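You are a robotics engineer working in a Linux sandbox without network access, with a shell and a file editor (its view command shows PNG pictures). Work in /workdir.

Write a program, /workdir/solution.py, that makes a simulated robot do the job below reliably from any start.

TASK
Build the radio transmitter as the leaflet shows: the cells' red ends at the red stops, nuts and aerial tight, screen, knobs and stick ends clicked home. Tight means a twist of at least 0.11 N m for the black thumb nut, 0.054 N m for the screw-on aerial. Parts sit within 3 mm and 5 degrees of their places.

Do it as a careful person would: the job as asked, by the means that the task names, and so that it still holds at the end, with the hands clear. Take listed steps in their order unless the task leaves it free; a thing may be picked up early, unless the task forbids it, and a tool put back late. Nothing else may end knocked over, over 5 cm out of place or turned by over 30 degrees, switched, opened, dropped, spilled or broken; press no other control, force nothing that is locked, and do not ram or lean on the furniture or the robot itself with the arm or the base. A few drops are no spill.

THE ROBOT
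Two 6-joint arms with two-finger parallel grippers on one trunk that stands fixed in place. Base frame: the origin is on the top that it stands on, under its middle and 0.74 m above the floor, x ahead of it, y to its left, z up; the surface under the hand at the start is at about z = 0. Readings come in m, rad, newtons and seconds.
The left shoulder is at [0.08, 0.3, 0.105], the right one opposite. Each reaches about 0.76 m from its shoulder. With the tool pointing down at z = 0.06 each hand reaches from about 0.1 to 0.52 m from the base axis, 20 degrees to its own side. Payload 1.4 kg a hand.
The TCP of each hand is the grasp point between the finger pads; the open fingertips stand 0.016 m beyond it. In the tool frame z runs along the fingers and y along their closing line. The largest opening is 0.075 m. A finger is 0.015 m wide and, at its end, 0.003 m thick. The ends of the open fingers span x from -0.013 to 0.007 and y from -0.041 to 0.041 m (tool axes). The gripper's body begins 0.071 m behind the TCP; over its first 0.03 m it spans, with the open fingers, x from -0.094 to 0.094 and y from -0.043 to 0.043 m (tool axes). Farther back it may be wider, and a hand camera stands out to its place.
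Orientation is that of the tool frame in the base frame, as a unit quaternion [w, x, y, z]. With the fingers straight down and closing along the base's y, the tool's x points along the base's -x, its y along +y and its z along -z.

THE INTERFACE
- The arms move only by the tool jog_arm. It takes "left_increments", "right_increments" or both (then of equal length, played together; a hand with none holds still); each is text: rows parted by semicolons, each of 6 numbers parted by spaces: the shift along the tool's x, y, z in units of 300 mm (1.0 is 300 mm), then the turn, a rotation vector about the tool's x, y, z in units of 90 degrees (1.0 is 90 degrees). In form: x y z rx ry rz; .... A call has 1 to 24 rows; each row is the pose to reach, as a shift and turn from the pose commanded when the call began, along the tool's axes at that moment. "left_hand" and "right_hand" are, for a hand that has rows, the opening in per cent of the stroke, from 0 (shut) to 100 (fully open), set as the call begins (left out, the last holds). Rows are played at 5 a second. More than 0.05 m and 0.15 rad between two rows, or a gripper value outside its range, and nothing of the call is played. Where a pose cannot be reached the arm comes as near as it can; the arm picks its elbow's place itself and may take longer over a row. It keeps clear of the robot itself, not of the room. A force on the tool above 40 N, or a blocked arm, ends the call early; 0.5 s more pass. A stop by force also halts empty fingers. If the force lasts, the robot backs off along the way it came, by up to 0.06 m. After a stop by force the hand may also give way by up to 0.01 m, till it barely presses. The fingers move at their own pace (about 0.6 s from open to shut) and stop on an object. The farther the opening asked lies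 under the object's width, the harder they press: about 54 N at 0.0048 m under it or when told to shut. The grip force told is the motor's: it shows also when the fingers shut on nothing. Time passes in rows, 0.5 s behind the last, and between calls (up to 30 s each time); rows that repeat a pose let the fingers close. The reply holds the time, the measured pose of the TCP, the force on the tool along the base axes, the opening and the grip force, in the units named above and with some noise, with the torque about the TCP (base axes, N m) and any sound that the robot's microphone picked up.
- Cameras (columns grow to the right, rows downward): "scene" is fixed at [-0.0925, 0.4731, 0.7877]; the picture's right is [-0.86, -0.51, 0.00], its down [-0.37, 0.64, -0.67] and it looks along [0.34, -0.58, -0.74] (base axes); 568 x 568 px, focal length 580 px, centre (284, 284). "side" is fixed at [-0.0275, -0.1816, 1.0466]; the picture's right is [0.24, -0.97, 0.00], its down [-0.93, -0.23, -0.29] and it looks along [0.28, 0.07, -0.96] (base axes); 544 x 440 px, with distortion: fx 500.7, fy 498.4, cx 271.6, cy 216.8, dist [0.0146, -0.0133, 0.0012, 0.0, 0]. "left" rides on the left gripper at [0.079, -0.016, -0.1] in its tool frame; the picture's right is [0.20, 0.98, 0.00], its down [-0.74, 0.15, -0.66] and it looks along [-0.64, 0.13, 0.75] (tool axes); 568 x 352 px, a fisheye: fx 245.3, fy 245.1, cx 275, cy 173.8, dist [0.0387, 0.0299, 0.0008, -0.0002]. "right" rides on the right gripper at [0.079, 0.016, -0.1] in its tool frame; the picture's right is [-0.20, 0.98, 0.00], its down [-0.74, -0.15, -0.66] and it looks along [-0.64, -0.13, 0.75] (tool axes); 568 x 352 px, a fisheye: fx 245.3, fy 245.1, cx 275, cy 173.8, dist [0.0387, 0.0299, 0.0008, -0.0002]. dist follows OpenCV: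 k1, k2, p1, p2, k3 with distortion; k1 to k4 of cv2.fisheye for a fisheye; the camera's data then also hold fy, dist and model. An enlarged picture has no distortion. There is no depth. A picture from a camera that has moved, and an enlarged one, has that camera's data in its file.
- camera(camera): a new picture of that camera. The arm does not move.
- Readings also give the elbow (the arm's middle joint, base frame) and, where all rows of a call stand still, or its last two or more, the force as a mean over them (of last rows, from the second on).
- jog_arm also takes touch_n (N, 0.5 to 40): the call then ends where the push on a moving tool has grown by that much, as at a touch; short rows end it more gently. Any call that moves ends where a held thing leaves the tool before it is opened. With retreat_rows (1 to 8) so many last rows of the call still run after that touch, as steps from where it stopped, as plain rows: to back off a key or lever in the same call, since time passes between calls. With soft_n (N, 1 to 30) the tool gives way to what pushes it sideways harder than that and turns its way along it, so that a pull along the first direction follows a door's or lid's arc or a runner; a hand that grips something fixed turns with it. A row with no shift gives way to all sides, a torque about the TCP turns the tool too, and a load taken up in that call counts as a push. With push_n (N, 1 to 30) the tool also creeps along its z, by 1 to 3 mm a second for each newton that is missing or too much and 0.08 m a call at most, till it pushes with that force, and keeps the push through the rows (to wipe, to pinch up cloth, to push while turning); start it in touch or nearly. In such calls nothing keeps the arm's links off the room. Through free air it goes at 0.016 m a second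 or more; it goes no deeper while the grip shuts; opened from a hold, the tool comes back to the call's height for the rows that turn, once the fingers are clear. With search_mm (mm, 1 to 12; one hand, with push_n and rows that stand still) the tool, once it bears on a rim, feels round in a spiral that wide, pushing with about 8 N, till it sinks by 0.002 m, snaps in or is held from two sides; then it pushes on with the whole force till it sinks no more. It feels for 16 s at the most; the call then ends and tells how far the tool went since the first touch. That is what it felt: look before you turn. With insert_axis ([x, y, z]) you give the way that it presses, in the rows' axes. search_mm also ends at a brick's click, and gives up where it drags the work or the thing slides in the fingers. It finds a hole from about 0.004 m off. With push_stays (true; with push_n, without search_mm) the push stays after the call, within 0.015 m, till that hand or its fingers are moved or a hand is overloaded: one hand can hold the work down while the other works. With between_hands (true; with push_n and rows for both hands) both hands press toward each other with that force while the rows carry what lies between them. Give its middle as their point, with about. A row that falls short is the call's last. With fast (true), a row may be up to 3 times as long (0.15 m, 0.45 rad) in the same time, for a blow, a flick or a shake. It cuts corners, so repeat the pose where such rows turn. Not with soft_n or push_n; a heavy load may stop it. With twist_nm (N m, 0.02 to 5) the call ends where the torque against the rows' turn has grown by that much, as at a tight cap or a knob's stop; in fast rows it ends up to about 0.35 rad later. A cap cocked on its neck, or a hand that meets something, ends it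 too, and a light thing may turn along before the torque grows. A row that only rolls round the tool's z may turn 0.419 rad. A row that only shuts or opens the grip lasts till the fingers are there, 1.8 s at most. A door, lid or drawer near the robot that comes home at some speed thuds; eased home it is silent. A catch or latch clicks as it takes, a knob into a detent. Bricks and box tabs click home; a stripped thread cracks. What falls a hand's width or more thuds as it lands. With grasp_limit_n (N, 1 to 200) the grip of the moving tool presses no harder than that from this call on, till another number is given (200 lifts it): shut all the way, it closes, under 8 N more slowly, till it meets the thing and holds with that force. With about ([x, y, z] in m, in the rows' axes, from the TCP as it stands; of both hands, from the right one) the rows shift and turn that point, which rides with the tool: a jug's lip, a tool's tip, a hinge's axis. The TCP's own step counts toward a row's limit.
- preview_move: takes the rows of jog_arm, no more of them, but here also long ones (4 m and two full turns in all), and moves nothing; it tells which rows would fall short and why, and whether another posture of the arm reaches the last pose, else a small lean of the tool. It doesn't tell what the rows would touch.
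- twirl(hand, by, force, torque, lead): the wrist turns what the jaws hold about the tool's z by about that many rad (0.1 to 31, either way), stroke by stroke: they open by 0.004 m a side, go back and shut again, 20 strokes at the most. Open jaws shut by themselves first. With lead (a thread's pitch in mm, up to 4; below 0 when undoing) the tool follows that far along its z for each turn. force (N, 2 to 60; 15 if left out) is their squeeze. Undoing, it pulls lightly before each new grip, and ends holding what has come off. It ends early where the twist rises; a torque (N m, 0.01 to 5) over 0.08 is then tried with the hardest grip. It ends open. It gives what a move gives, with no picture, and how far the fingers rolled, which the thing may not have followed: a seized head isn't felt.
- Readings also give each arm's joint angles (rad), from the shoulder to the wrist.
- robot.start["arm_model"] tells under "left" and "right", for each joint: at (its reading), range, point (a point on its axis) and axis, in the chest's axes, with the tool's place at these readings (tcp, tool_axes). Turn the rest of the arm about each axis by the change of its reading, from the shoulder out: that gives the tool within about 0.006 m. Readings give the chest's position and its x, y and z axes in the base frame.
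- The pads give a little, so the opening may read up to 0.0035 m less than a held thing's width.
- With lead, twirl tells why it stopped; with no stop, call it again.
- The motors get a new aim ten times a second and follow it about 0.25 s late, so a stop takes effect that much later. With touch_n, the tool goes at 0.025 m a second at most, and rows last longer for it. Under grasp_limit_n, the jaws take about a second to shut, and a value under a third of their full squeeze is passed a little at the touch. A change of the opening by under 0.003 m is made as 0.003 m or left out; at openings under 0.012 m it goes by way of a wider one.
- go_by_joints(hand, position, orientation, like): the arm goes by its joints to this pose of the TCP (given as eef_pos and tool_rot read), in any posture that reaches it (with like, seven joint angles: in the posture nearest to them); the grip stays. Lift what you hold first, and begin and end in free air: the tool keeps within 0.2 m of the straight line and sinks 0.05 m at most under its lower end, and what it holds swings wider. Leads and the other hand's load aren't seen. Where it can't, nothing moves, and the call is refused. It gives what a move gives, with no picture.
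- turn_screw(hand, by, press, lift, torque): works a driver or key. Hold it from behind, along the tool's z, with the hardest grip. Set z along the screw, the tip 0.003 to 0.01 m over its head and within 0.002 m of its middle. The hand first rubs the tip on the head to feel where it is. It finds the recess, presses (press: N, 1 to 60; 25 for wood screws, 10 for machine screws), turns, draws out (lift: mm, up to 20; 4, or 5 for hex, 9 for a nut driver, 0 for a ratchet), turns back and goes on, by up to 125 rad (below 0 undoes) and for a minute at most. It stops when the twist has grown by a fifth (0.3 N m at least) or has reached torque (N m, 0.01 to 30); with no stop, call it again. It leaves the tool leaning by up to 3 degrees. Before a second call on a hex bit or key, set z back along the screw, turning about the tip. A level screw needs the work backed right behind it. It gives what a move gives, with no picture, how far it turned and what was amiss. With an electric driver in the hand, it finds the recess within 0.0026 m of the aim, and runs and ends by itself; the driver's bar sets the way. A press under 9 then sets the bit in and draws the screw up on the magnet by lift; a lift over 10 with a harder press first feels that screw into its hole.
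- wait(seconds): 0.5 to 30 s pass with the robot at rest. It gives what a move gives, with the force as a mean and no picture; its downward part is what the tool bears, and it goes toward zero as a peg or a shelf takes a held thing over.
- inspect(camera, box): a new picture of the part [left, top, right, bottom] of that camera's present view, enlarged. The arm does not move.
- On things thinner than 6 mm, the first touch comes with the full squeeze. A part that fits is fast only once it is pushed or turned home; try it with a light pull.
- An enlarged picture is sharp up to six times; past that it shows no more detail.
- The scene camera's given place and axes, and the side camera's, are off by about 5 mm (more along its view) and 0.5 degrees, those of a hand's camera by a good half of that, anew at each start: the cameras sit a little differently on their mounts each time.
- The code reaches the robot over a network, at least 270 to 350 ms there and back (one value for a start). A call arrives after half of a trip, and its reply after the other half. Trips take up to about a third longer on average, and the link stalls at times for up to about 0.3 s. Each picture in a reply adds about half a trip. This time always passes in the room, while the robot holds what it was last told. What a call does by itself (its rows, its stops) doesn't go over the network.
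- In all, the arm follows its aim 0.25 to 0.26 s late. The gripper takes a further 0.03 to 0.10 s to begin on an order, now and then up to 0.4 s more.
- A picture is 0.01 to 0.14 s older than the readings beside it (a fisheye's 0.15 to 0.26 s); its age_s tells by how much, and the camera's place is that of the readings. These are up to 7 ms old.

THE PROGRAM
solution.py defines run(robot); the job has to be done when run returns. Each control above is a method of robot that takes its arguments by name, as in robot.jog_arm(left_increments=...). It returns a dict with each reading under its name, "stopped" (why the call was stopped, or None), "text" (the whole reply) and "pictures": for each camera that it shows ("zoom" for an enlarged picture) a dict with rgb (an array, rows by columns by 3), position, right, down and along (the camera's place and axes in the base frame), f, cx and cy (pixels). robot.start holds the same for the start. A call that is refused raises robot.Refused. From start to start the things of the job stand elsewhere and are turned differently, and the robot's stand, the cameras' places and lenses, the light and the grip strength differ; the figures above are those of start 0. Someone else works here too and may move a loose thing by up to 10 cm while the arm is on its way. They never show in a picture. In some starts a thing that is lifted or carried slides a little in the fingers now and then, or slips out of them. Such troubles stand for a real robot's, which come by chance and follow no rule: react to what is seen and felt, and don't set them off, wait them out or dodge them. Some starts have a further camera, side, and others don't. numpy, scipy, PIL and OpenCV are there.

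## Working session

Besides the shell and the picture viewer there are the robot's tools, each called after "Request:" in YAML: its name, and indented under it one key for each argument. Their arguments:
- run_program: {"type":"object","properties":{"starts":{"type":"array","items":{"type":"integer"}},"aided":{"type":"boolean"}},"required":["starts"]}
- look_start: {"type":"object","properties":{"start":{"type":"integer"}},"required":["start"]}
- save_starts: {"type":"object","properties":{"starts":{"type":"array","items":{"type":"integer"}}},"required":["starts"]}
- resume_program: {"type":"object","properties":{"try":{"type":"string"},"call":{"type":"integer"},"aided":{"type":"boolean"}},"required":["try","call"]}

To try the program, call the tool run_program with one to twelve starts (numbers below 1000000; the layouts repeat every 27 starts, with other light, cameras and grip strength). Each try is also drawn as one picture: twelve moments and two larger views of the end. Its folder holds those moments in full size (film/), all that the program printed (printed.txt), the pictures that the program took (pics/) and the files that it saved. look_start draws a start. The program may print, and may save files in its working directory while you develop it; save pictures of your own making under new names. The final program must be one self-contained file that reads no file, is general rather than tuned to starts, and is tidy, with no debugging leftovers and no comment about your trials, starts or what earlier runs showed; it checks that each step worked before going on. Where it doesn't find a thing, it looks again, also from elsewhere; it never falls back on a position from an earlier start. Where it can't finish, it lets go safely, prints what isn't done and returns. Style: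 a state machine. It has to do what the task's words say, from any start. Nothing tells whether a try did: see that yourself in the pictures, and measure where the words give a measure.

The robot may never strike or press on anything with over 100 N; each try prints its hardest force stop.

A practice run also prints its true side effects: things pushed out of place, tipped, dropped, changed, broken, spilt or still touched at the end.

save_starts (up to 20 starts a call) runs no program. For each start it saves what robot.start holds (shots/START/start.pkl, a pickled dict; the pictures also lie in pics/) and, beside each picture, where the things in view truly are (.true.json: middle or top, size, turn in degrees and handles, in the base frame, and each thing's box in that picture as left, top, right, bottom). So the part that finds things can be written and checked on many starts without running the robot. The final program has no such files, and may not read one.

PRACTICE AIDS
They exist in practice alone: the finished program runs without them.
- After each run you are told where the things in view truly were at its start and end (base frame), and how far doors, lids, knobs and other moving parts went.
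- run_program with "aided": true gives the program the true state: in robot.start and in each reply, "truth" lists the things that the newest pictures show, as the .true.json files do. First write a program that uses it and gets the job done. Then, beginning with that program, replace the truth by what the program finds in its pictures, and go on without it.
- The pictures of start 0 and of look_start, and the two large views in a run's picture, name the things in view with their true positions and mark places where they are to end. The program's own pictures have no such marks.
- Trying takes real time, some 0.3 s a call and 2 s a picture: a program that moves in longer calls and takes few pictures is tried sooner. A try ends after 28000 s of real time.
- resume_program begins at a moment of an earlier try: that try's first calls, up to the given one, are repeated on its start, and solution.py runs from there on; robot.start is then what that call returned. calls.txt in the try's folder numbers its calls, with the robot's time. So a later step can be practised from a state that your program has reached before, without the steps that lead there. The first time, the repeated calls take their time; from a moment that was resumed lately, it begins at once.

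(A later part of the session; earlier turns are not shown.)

View /workdir/view/a.png

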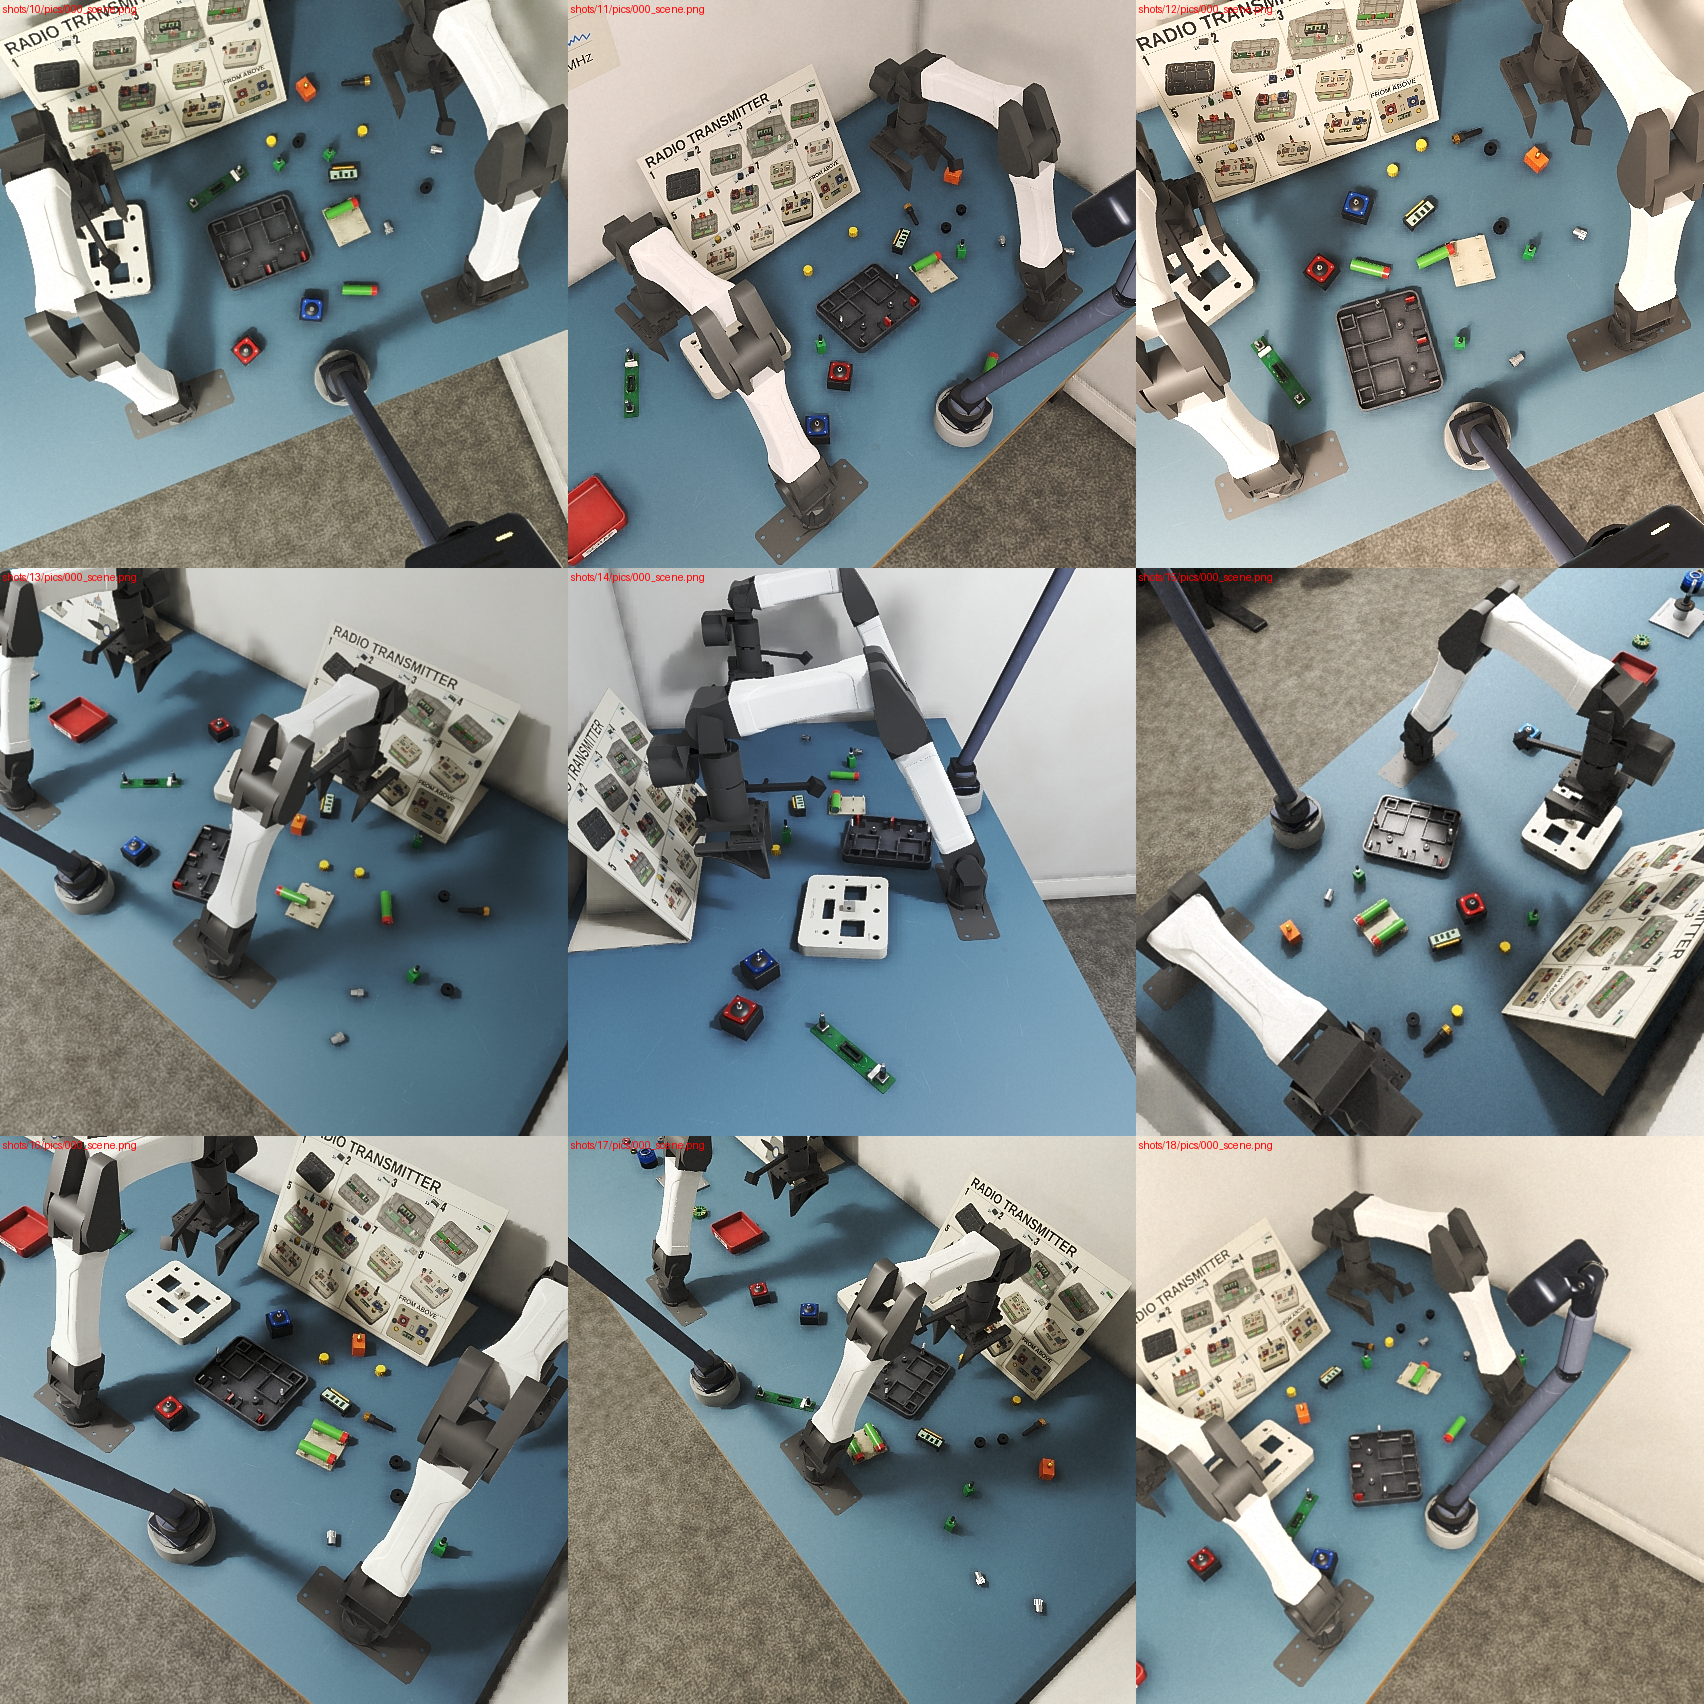

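View /workdir/view/b.png

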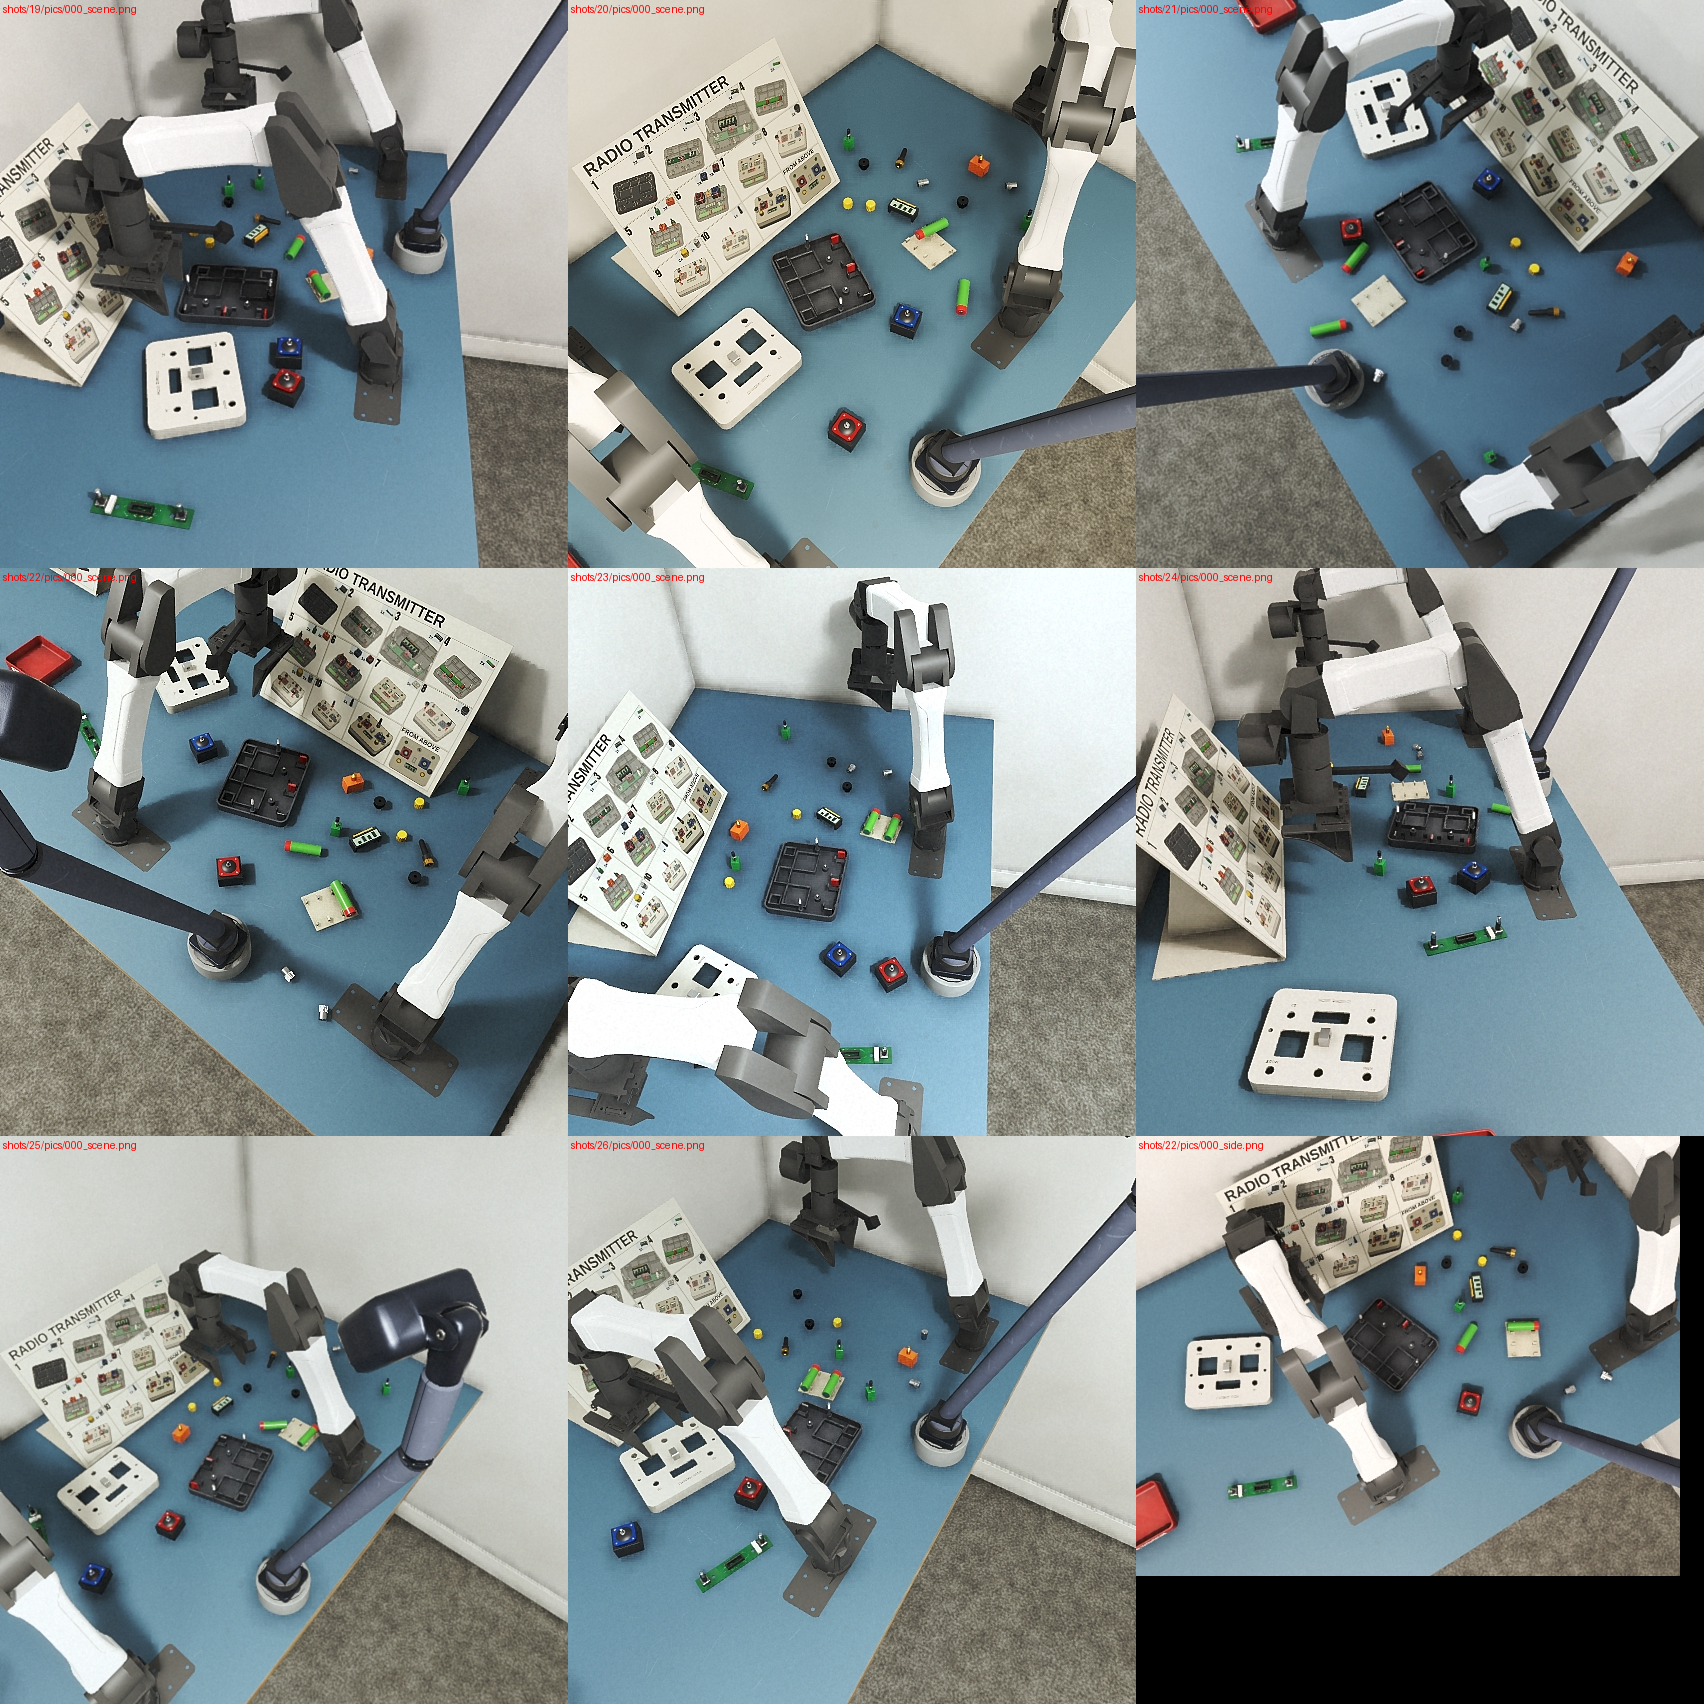

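```bash
cd /workdir; cat > solution.py <<'E'
import numpy as np, pickle, time, os
from scipy.spatial.transform import Rotation as Rot
def pose(r, h):
    q = r[h + '_tool_rot']
    return np.array(r[h + '_eef_pos']), Rot.from_quat([q[1], q[2], q[3], q[0]]).as_matrix()
def row(d, w=(0, 0, 0)):
    return ' '.join('%.6f' % v for v in list(np.array(d) / .3) + list(np.array(w) / (np.pi / 2)))
def run(robot):
    print(os.getcwd(), os.cpu_count(), time.time())
    np.set_printoptions(precision=4, suppress=True)
    t = time.time()
    r = robot.jog_arm(right_increments=row([0, 0, -.02]))
    print(time.time() - t, r['text'], list(r), list(r['pictures']))
    def step(d, w=(0, 0, 0), n=1, **k):
        nonlocal r
        p0, R0 = pose(r, 'right'); t0 = r['time_s']; t = time.time()
        r = robot.jog_arm(right_increments=';'.join([row(d, w)] * n), **k)
        p1, R1 = pose(r, 'right')
        print('cmd', np.array(d) * 1000, np.degrees(w), 'got', R0.T @ (p1 - p0) * 1000, np.degrees(Rot.from_matrix(R0.T @ R1).as_rotvec()).round(2), 'F', r['right_force'], r['right_torque'], 'q', r['right_joint angles'], 'dt %.1f real %.2f' % (r['time_s'] - t0, time.time() - t))
    step([0, 0, 0])
    for ax in range(3):
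        e = np.eye(3)[ax]
        step(e * .02)
        for i in range(4): step(e * .001)
        for i in range(14): step(-e * .001)
        step(-e * .01)
    for ax in range(3):
        e = np.eye(3)[ax]
        step([0, 0, 0], e * .1)
        for i in range(6): step([0, 0, 0], -e * .01)
        step([0, 0, 0], -e * .04)
    t = time.time(); r = robot.camera(camera='right'); print(time.time() - t, r['text'], list(r))
    t = time.time(); r = robot.inspect(camera='right', box=[200, 100, 320, 200]); print(time.time() - t, r['text'], {k: (v if k != 'rgb' else v.shape) for k, v in r['pictures']['zoom'].items()})
    t = time.time(); r = robot.preview_move(right_increments=row([.25, 0, .05]) + ';' + row([.3, 0, .05]) + ';' + row([-.3, 0, .05])); print(time.time() - t, r['text'], list(r))
    t = time.time(); r = robot.wait(seconds=.5); print(time.time() - t, r['text'], list(r))
    t = time.time(); r = robot.go_by_joints(hand='right', position=[.3, -.3, .15], orientation=[0, 0, 1, 0]); print(time.time() - t, r['text'], list(r))
    print(time.time())
E
```

```text
(no output)
```

Request:
run_program:
  starts: [1,2,3]

```text
start 1: the program ran to its end; ended at 91 s after 91 calls; force stops 0; side effects: none; picture: runs/004_start1/film.png
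truly, at the start (base frame, m): transmitter back shell middle [0.291, 0.053, 0.026], turned -90.0 degrees; transmitter face shell middle [0.416, 0.235, 0.019], turned 3.0 degrees; main board middle [0.131, 0.159, 0.019], turned 18.0 degrees; radio module middle [0.489, -0.257, 0.023], turned -103.0 degrees; red stick gimbal middle [0.473, 0.081, 0.025], turned 80.0 degrees; toggle unit middle [0.161, 0.013, 0.026], turned -42.0 degrees; green round cell middle [0.145, -0.141, 0.012], turned -11.0 degrees; blue stick gimbal middle [0.28, 0.305, 0.025], turned 121.0 degrees; toggle unit middle [0.437, -0.019, 0.026], turned -22.0 degrees; green round cell middle [0.294, -0.129, 0.009], turned 110.0 degrees; display screen middle [0.37, -0.114, 0.01], turned 134.0 degrees; black thumb nut middle [0.426, -0.177, 0.009], turned -102.0 degrees; silver stick end middle [0.119, -0.233, 0.007], turned -80.0 degrees; yellow knob middle [0.485, -0.11, 0.008], turned -98.0 degrees; black thumb nut middle [0.337, -0.232, 0.009], turned -11.0 degrees; silver stick end middle [0.311, -0.326, 0.007], turned -44.0 degrees
truly, at the end (base frame, m): transmitter back shell middle [0.291, 0.053, 0.026], turned -90.0 degrees; transmitter face shell middle [0.416, 0.235, 0.019], turned 3.0 degrees; main board middle [0.131, 0.159, 0.019], turned 18.0 degrees; radio module middle [0.489, -0.257, 0.023], turned -103.0 degrees; red stick gimbal middle [0.473, 0.081, 0.025], turned 80.0 degrees; toggle unit middle [0.161, 0.013, 0.026], turned -42.0 degrees; green round cell middle [0.145, -0.141, 0.012], turned -11.0 degrees; blue stick gimbal middle [0.28, 0.305, 0.025], turned 121.0 degrees; toggle unit middle [0.437, -0.019, 0.026], turned -22.0 degrees; green round cell middle [0.294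, -0.129, 0.009], turned 110.0 degrees; display screen middle [0.37, -0.114, 0.01], turned 134.0 degrees; black thumb nut middle [0.426, -0.177, 0.009], turned -102.0 degrees; silver stick end middle [0.119, -0.233, 0.007], turned -80.0 degrees; yellow knob middle [0.485, -0.11, 0.008], turned -98.0 degrees; black thumb nut middle [0.337, -0.232, 0.009], turned -11.0 degrees; silver stick end middle [0.311, -0.326, 0.007], turned -44.0 degrees
6953 right hand would fall short: row 1, 2, 3 (row 1: the arm would meet the robot's body; short by 0.04 m and 0.0 rad; no clear posture reaches the last pose from here) ['stopped', 'text', 'right hand would fall short', 'pictures']
0.7719838619232178 time_s: 89.8
left_eef_pos: [0.3956, 0.2963, 0.1171]
left_tool_rot: [-0.009, 0.0, 1.0, -0.002]
left_force: [0.3, -0.9, 0.2]
left_mean force: [-0.25, 0.05, 0.21]
left_torque: [-0.01, 0.01, 0.04]
left_opening: 0.0749
left_grip_force: 0.1
left_joint angles: [0.009, 0.438, 0.0, 1.323, 1.398, 1.567, 0.007]
left_elbow: [0.192, 0.2991, 0.344]
right_eef_pos: [0.3973, -0.298, 0.1408]
right_tool_rot: [0.029, 0.004, 1.0, 0.003]
right_force: [0.0, -0.5, -0.1]
right_mean force: [-0.05, -0.15, -0.17]
right_torque: [0.0, -0.01, -0.04]
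right_opening: 0.0749
right_grip_force: 0.0
right_joint angles: [0.003, 0.375, 0.0, 1.306, 1.401, 1.567, 0.01]
right_elbow: [0.177, -0.3003, 0.3509]
chest position: [-0.0, -0.0001, 0.1049]
chest axes: [[1.0, 0.0, 0.0], [0.0, 1.0, 0.0], [0.0, 0.0, 1.0]] ['stopped', 'text', 'time_s', 'left_eef_pos', 'left_tool_rot', 'left_force', 'left_mean force', 'left_torque', 'left_opening', 'left_grip_force', 'left_joint angles', 'left_elbow', 'right_eef_pos', 'right_tool_rot', 'right_force', 'right_mean force', 'right_torque', 'right_opening', 'right_grip_force', 'right_joint angles', 'right_elbow', 'chest position', 'chest axes', 'pictures']
0.8181436061859131 time_s: 91.0
left_eef_pos: [0.3956, 0.2961, 0.1171]
left_tool_rot: [-0.009, 0.001, 1.0, -0.002]
left_force: [1.0, -0.6, -0.3]
left_torque: [0.02, -0.01, 0.0]
left_opening: 0.0749
left_grip_force: 0.1
left_joint angles: [0.009, 0.438, 0.0, 1.323, 1.398, 1.567, 0.007]
left_elbow: [0.192, 0.2991, 0.344]
right_eef_pos: [0.3012, -0.3, 0.1494]
right_tool_rot: [0.001, 0.001, 1.0, 0.001]
right_force: [3.1, -0.2, 1.3]
right_torque: [-0.01, 0.04, -0.01]
right_opening: 0.0749
right_grip_force: 0.0
right_joint angles: [-0.002, 0.052, 0.0, 1.676, 1.414, 1.569, 0.0]
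right_elbow: [0.0941, -0.3001, 0.369]
chest position: [-0.0, -0.0001, 0.1049]
chest axes: [[1.0, 0.0, 0.0], [0.0, 1.0, 0.0], [0.0, 0.0, 1.0]] ['stopped', 'text', 'time_s', 'left_eef_pos', 'left_tool_rot', 'left_force', 'left_torque', 'left_opening', 'left_grip_force', 'left_joint angles', 'left_elbow', 'right_eef_pos', 'right_tool_rot', 'right_force', 'right_torque', 'right_opening', 'right_grip_force', 'right_joint angles', 'right_elbow', 'chest position', 'chest axes', 'pictures']
1798215997.7094436

start 2: the program ran to its end; ended at 91 s after 91 calls; force stops 0; side effects: none; picture: runs/004_start2/film.png
truly, at the start (base frame, m): transmitter back shell middle [0.24, -0.08, 0.026], turned 14.0 degrees; transmitter face shell middle [0.352, 0.165, 0.019], turned -79.0 degrees; main board middle [0.3, 0.326, 0.019], turned 22.0 degrees; radio module middle [0.603, -0.301, 0.023], turned -29.0 degrees; red stick gimbal middle [0.128, 0.187, 0.025], turned 62.0 degrees; toggle unit middle [0.417, -0.477, 0.026], turned 153.0 degrees; green round cell middle [0.065, -0.148, 0.009], turned 93.0 degrees; blue stick gimbal middle [0.178, 0.106, 0.025], turned -141.0 degrees; toggle unit middle [0.472, -0.147, 0.026], turned -122.0 degrees; green round cell middle [0.317, -0.23, 0.011], turned 152.0 degrees; display screen middle [0.384, -0.233, 0.01], turned 88.0 degrees; black thumb nut middle [0.261, -0.294, 0.009], turned -97.0 degrees; silver stick end middle [0.304, -0.404, 0.007], turned 128.0 degrees; yellow knob middle [0.446, -0.098, 0.008], turned -82.0 degrees; black thumb nut middle [0.374, -0.331, 0.009], turned -1.0 degrees; silver stick end middle [0.259, -0.481, 0.007], turned -86.0 degrees
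truly, at the end (base frame, m): transmitter back shell middle [0.24, -0.08, 0.026], turned 14.0 degrees; transmitter face shell middle [0.352, 0.165, 0.019], turned -79.0 degrees; main board middle [0.3, 0.326, 0.019], turned 22.0 degrees; radio module middle [0.603, -0.301, 0.023], turned -29.0 degrees; red stick gimbal middle [0.128, 0.187, 0.025], turned 62.0 degrees; toggle unit middle [0.417, -0.477, 0.026], turned 153.0 degrees; green round cell middle [0.065, -0.148, 0.009], turned 93.0 degrees; blue stick gimbal middle [0.178, 0.106, 0.025], turned -141.0 degrees; toggle unit middle [0.472, -0.147, 0.026], turned -122.0 degrees; green round cell middle [0.317, -0.23, 0.011], turned 152.0 degrees; display screen middle [0.384, -0.233, 0.01], turned 88.0 degrees; black thumb nut middle [0.261, -0.294, 0.009], turned -97.0 degrees; silver stick end middle [0.304, -0.404, 0.007], turned 128.0 degrees; yellow knob middle [0.446, -0.098, 0.008], turned -82.0 degrees; black thumb nut middle [0.374, -0.331, 0.009], turned -1.0 degrees; silver stick end middle [0.259, -0.481, 0.007], turned -86.0 degrees
02462291717529 right hand would fall short: row 1, 2, 3 (row 1: the arm would meet the robot's body; short by 0.04 m and 0.0 rad; no clear posture reaches the last pose from here) ['stopped', 'text', 'right hand would fall short', 'pictures']
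0.6922414302825928 time_s: 90.0
left_eef_pos: [0.3982, 0.2964, 0.1163]
left_tool_rot: [-0.005, 0.001, 1.0, -0.004]
left_force: [-0.1, -0.5, -0.8]
left_mean force: [0.4, 0.23, -0.21]
left_torque: [-0.01, 0.04, 0.02]
left_opening: 0.075
left_grip_force: 0.0
left_joint angles: [0.007, 0.442, 0.0, 1.321, 1.389, 1.564, 0.005]
left_elbow: [0.193, 0.299, 0.3438]
right_eef_pos: [0.3964, -0.2979, 0.1412]
right_tool_rot: [0.029, 0.003, 1.0, 0.001]
right_force: [0.7, 0.8, 0.3]
right_mean force: [0.12, -0.31, -0.02]
right_torque: [0.01, 0.02, 0.02]
right_opening: 0.075
right_grip_force: 0.2
right_joint angles: [0.005, 0.375, 0.0, 1.306, 1.403, 1.569, 0.01]
right_elbow: [0.1771, -0.2992, 0.351]
chest position: [-0.0, -0.0, 0.1052]
chest axes: [[1.0, 0.0, 0.0], [0.0, 1.0, 0.0], [0.0, 0.0, 1.0]] ['stopped', 'text', 'time_s', 'left_eef_pos', 'left_tool_rot', 'left_force', 'left_mean force', 'left_torque', 'left_opening', 'left_grip_force', 'left_joint angles', 'left_elbow', 'right_eef_pos', 'right_tool_rot', 'right_force', 'right_mean force', 'right_torque', 'right_opening', 'right_grip_force', 'right_joint angles', 'right_elbow', 'chest position', 'chest axes', 'pictures']
0.8742284774780273 time_s: 91.2
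left_eef_pos: [0.3982, 0.2964, 0.1163]
left_tool_rot: [-0.005, 0.001, 1.0, -0.004]
left_force: [-0.2, 0.4, 0.4]
left_torque: [0.0, 0.01, -0.01]
left_opening: 0.075
left_grip_force: 0.1
left_joint angles: [0.007, 0.442, 0.0, 1.321, 1.389, 1.564, 0.005]
left_elbow: [0.193, 0.299, 0.3438]
right_eef_pos: [0.3016, -0.299, 0.1497]
right_tool_rot: [0.001, 0.003, 1.0, 0.0]
right_force: [2.1, 0.4, 0.8]
right_torque: [-0.02, 0.01, -0.04]
right_opening: 0.075
right_grip_force: 0.0
right_joint angles: [0.003, 0.052, 0.0, 1.672, 1.415, 1.571, 0.009]
right_elbow: [0.0939, -0.2999, 0.3691]
chest position: [-0.0, -0.0, 0.1052]
chest axes: [[1.0, 0.0, 0.0], [0.0, 1.0, 0.0], [0.0, 0.0, 1.0]] ['stopped', 'text', 'time_s', 'left_eef_pos', 'left_tool_rot', 'left_force', 'left_torque', 'left_opening', 'left_grip_force', 'left_joint angles', 'left_elbow', 'right_eef_pos', 'right_tool_rot', 'right_force', 'right_torque', 'right_opening', 'right_grip_force', 'right_joint angles', 'right_elbow', 'chest position', 'chest axes', 'pictures']
1798215999.9004574

start 3: the program ran to its end; ended at 97 s after 91 calls; force stops 0; side effects: none; picture: runs/004_start3/film.png
truly, at the start (base frame, m): transmitter back shell middle [0.194, 0.084, 0.026], turned -106.0 degrees; transmitter face shell middle [0.408, 0.273, 0.019], turned -119.0 degrees; main board middle [0.391, 0.495, 0.019], turned -54.0 degrees; radio module middle [0.388, -0.335, 0.023], turned -149.0 degrees; red stick gimbal middle [0.176, 0.248, 0.025], turned -132.0 degrees; toggle unit middle [0.388, -0.146, 0.026], turned -36.0 degrees; green round cell middle [0.164, -0.094, 0.012], turned 19.0 degrees; blue stick gimbal middle [0.261, 0.295, 0.025], turned 167.0 degrees; toggle unit middle [0.204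, -0.402, 0.026], turned 37.0 degrees; green round cell middle [0.307, -0.081, 0.009], turned -93.0 degrees; display screen middle [0.347, 0.005, 0.01], turned -113.0 degrees; black thumb nut middle [0.289, -0.17, 0.009], turned -89.0 degrees; silver stick end middle [0.124, -0.141, 0.007], turned -43.0 degrees; yellow knob middle [0.42, 0.067, 0.008], turned -143.0 degrees; black thumb nut middle [0.456, -0.144, 0.009], turned 99.0 degrees; silver stick end middle [0.163, -0.403, 0.007], turned -62.0 degrees
truly, at the end (base frame, m): transmitter back shell middle [0.194, 0.084, 0.026], turned -106.0 degrees; transmitter face shell middle [0.408, 0.273, 0.019], turned -119.0 degrees; main board middle [0.391, 0.495, 0.019], turned -54.0 degrees; radio module middle [0.388, -0.335, 0.023], turned -149.0 degrees; red stick gimbal middle [0.176, 0.248, 0.025], turned -132.0 degrees; toggle unit middle [0.388, -0.146, 0.026], turned -36.0 degrees; green round cell middle [0.164, -0.094, 0.012], turned 19.0 degrees; blue stick gimbal middle [0.261, 0.295, 0.025], turned 167.0 degrees; toggle unit middle [0.204, -0.402, 0.026], turned 37.0 degrees; green round cell middle [0.307, -0.081, 0.009], turned -93.0 degrees; display screen middle [0.347, 0.005, 0.01], turned -113.0 degrees; black thumb nut middle [0.289, -0.17, 0.009], turned -89.0 degrees; silver stick end middle [0.124, -0.141, 0.007], turned -43.0 degrees; yellow knob middle [0.42, 0.067, 0.008], turned -143.0 degrees; black thumb nut middle [0.456, -0.144, 0.009], turned 99.0 degrees; silver stick end middle [0.163, -0.403, 0.007], turned -62.0 degrees
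7695 right hand would fall short: row 1, 2, 3 (row 1: the arm would meet the robot's body; short by 0.039 m and 0.0 rad; no clear posture reaches the last pose from here) ['stopped', 'text', 'right hand would fall short', 'pictures']
0.6809768676757812 time_s: 95.3
left_eef_pos: [0.3944, 0.2966, 0.1165]
left_tool_rot: [-0.012, 0.0, 1.0, -0.003]
left_force: [0.2, -0.6, 0.8]
left_mean force: [-0.3, -0.05, 0.06]
left_torque: [0.02, -0.01, 0.02]
left_opening: 0.075
left_grip_force: 0.1
left_joint angles: [0.007, 0.438, 0.0, 1.325, 1.401, 1.566, 0.007]
left_elbow: [0.1919, 0.2992, 0.344]
right_eef_pos: [0.3979, -0.2979, 0.1398]
right_tool_rot: [0.026, 0.005, 1.0, 0.001]
right_force: [0.0, -0.6, -0.5]
right_mean force: [-0.72, -0.21, -0.71]
right_torque: [-0.04, -0.02, -0.01]
right_opening: 0.075
right_grip_force: 0.1
right_joint angles: [0.003, 0.384, 0.0, 1.297, 1.407, 1.569, 0.014]
right_elbow: [0.1791, -0.2999, 0.3499]
chest position: [0.0, -0.0001, 0.1049]
chest axes: [[1.0, 0.0, 0.0], [0.0, 1.0, 0.0], [0.0, 0.0, 1.0]] ['stopped', 'text', 'time_s', 'left_eef_pos', 'left_tool_rot', 'left_force', 'left_mean force', 'left_torque', 'left_opening', 'left_grip_force', 'left_joint angles', 'left_elbow', 'right_eef_pos', 'right_tool_rot', 'right_force', 'right_mean force', 'right_torque', 'right_opening', 'right_grip_force', 'right_joint angles', 'right_elbow', 'chest position', 'chest axes', 'pictures']
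0.8327701091766357 time_s: 96.6
left_eef_pos: [0.3944, 0.2965, 0.1165]
left_tool_rot: [-0.012, 0.0, 1.0, -0.003]
left_force: [1.2, -0.7, 0.5]
left_torque: [0.02, 0.0, -0.04]
left_opening: 0.075
left_grip_force: 0.1
left_joint angles: [0.007, 0.438, 0.0, 1.325, 1.401, 1.566, 0.007]
left_elbow: [0.1919, 0.2992, 0.344]
right_eef_pos: [0.3031, -0.3004, 0.1498]
right_tool_rot: [0.003, 0.001, 1.0, 0.0]
right_force: [1.4, 0.0, 0.6]
right_torque: [0.01, -0.01, -0.01]
right_opening: 0.075
right_grip_force: 0.2
right_joint angles: [-0.002, 0.056, 0.0, 1.669, 1.412, 1.571, 0.0]
right_elbow: [0.0949, -0.2999, 0.3691]
chest position: [0.0, -0.0001, 0.1049]
chest axes: [[1.0, 0.0, 0.0], [0.0, 1.0, 0.0], [0.0, 0.0, 1.0]] ['stopped', 'text', 'time_s', 'left_eef_pos', 'left_tool_rot', 'left_force', 'left_torque', 'left_opening', 'left_grip_force', 'left_joint angles', 'left_elbow', 'right_eef_pos', 'right_tool_rot', 'right_force', 'right_torque', 'right_opening', 'right_grip_force', 'right_joint angles', 'right_elbow', 'chest position', 'chest axes', 'pictures']
1798216000.8869214
```

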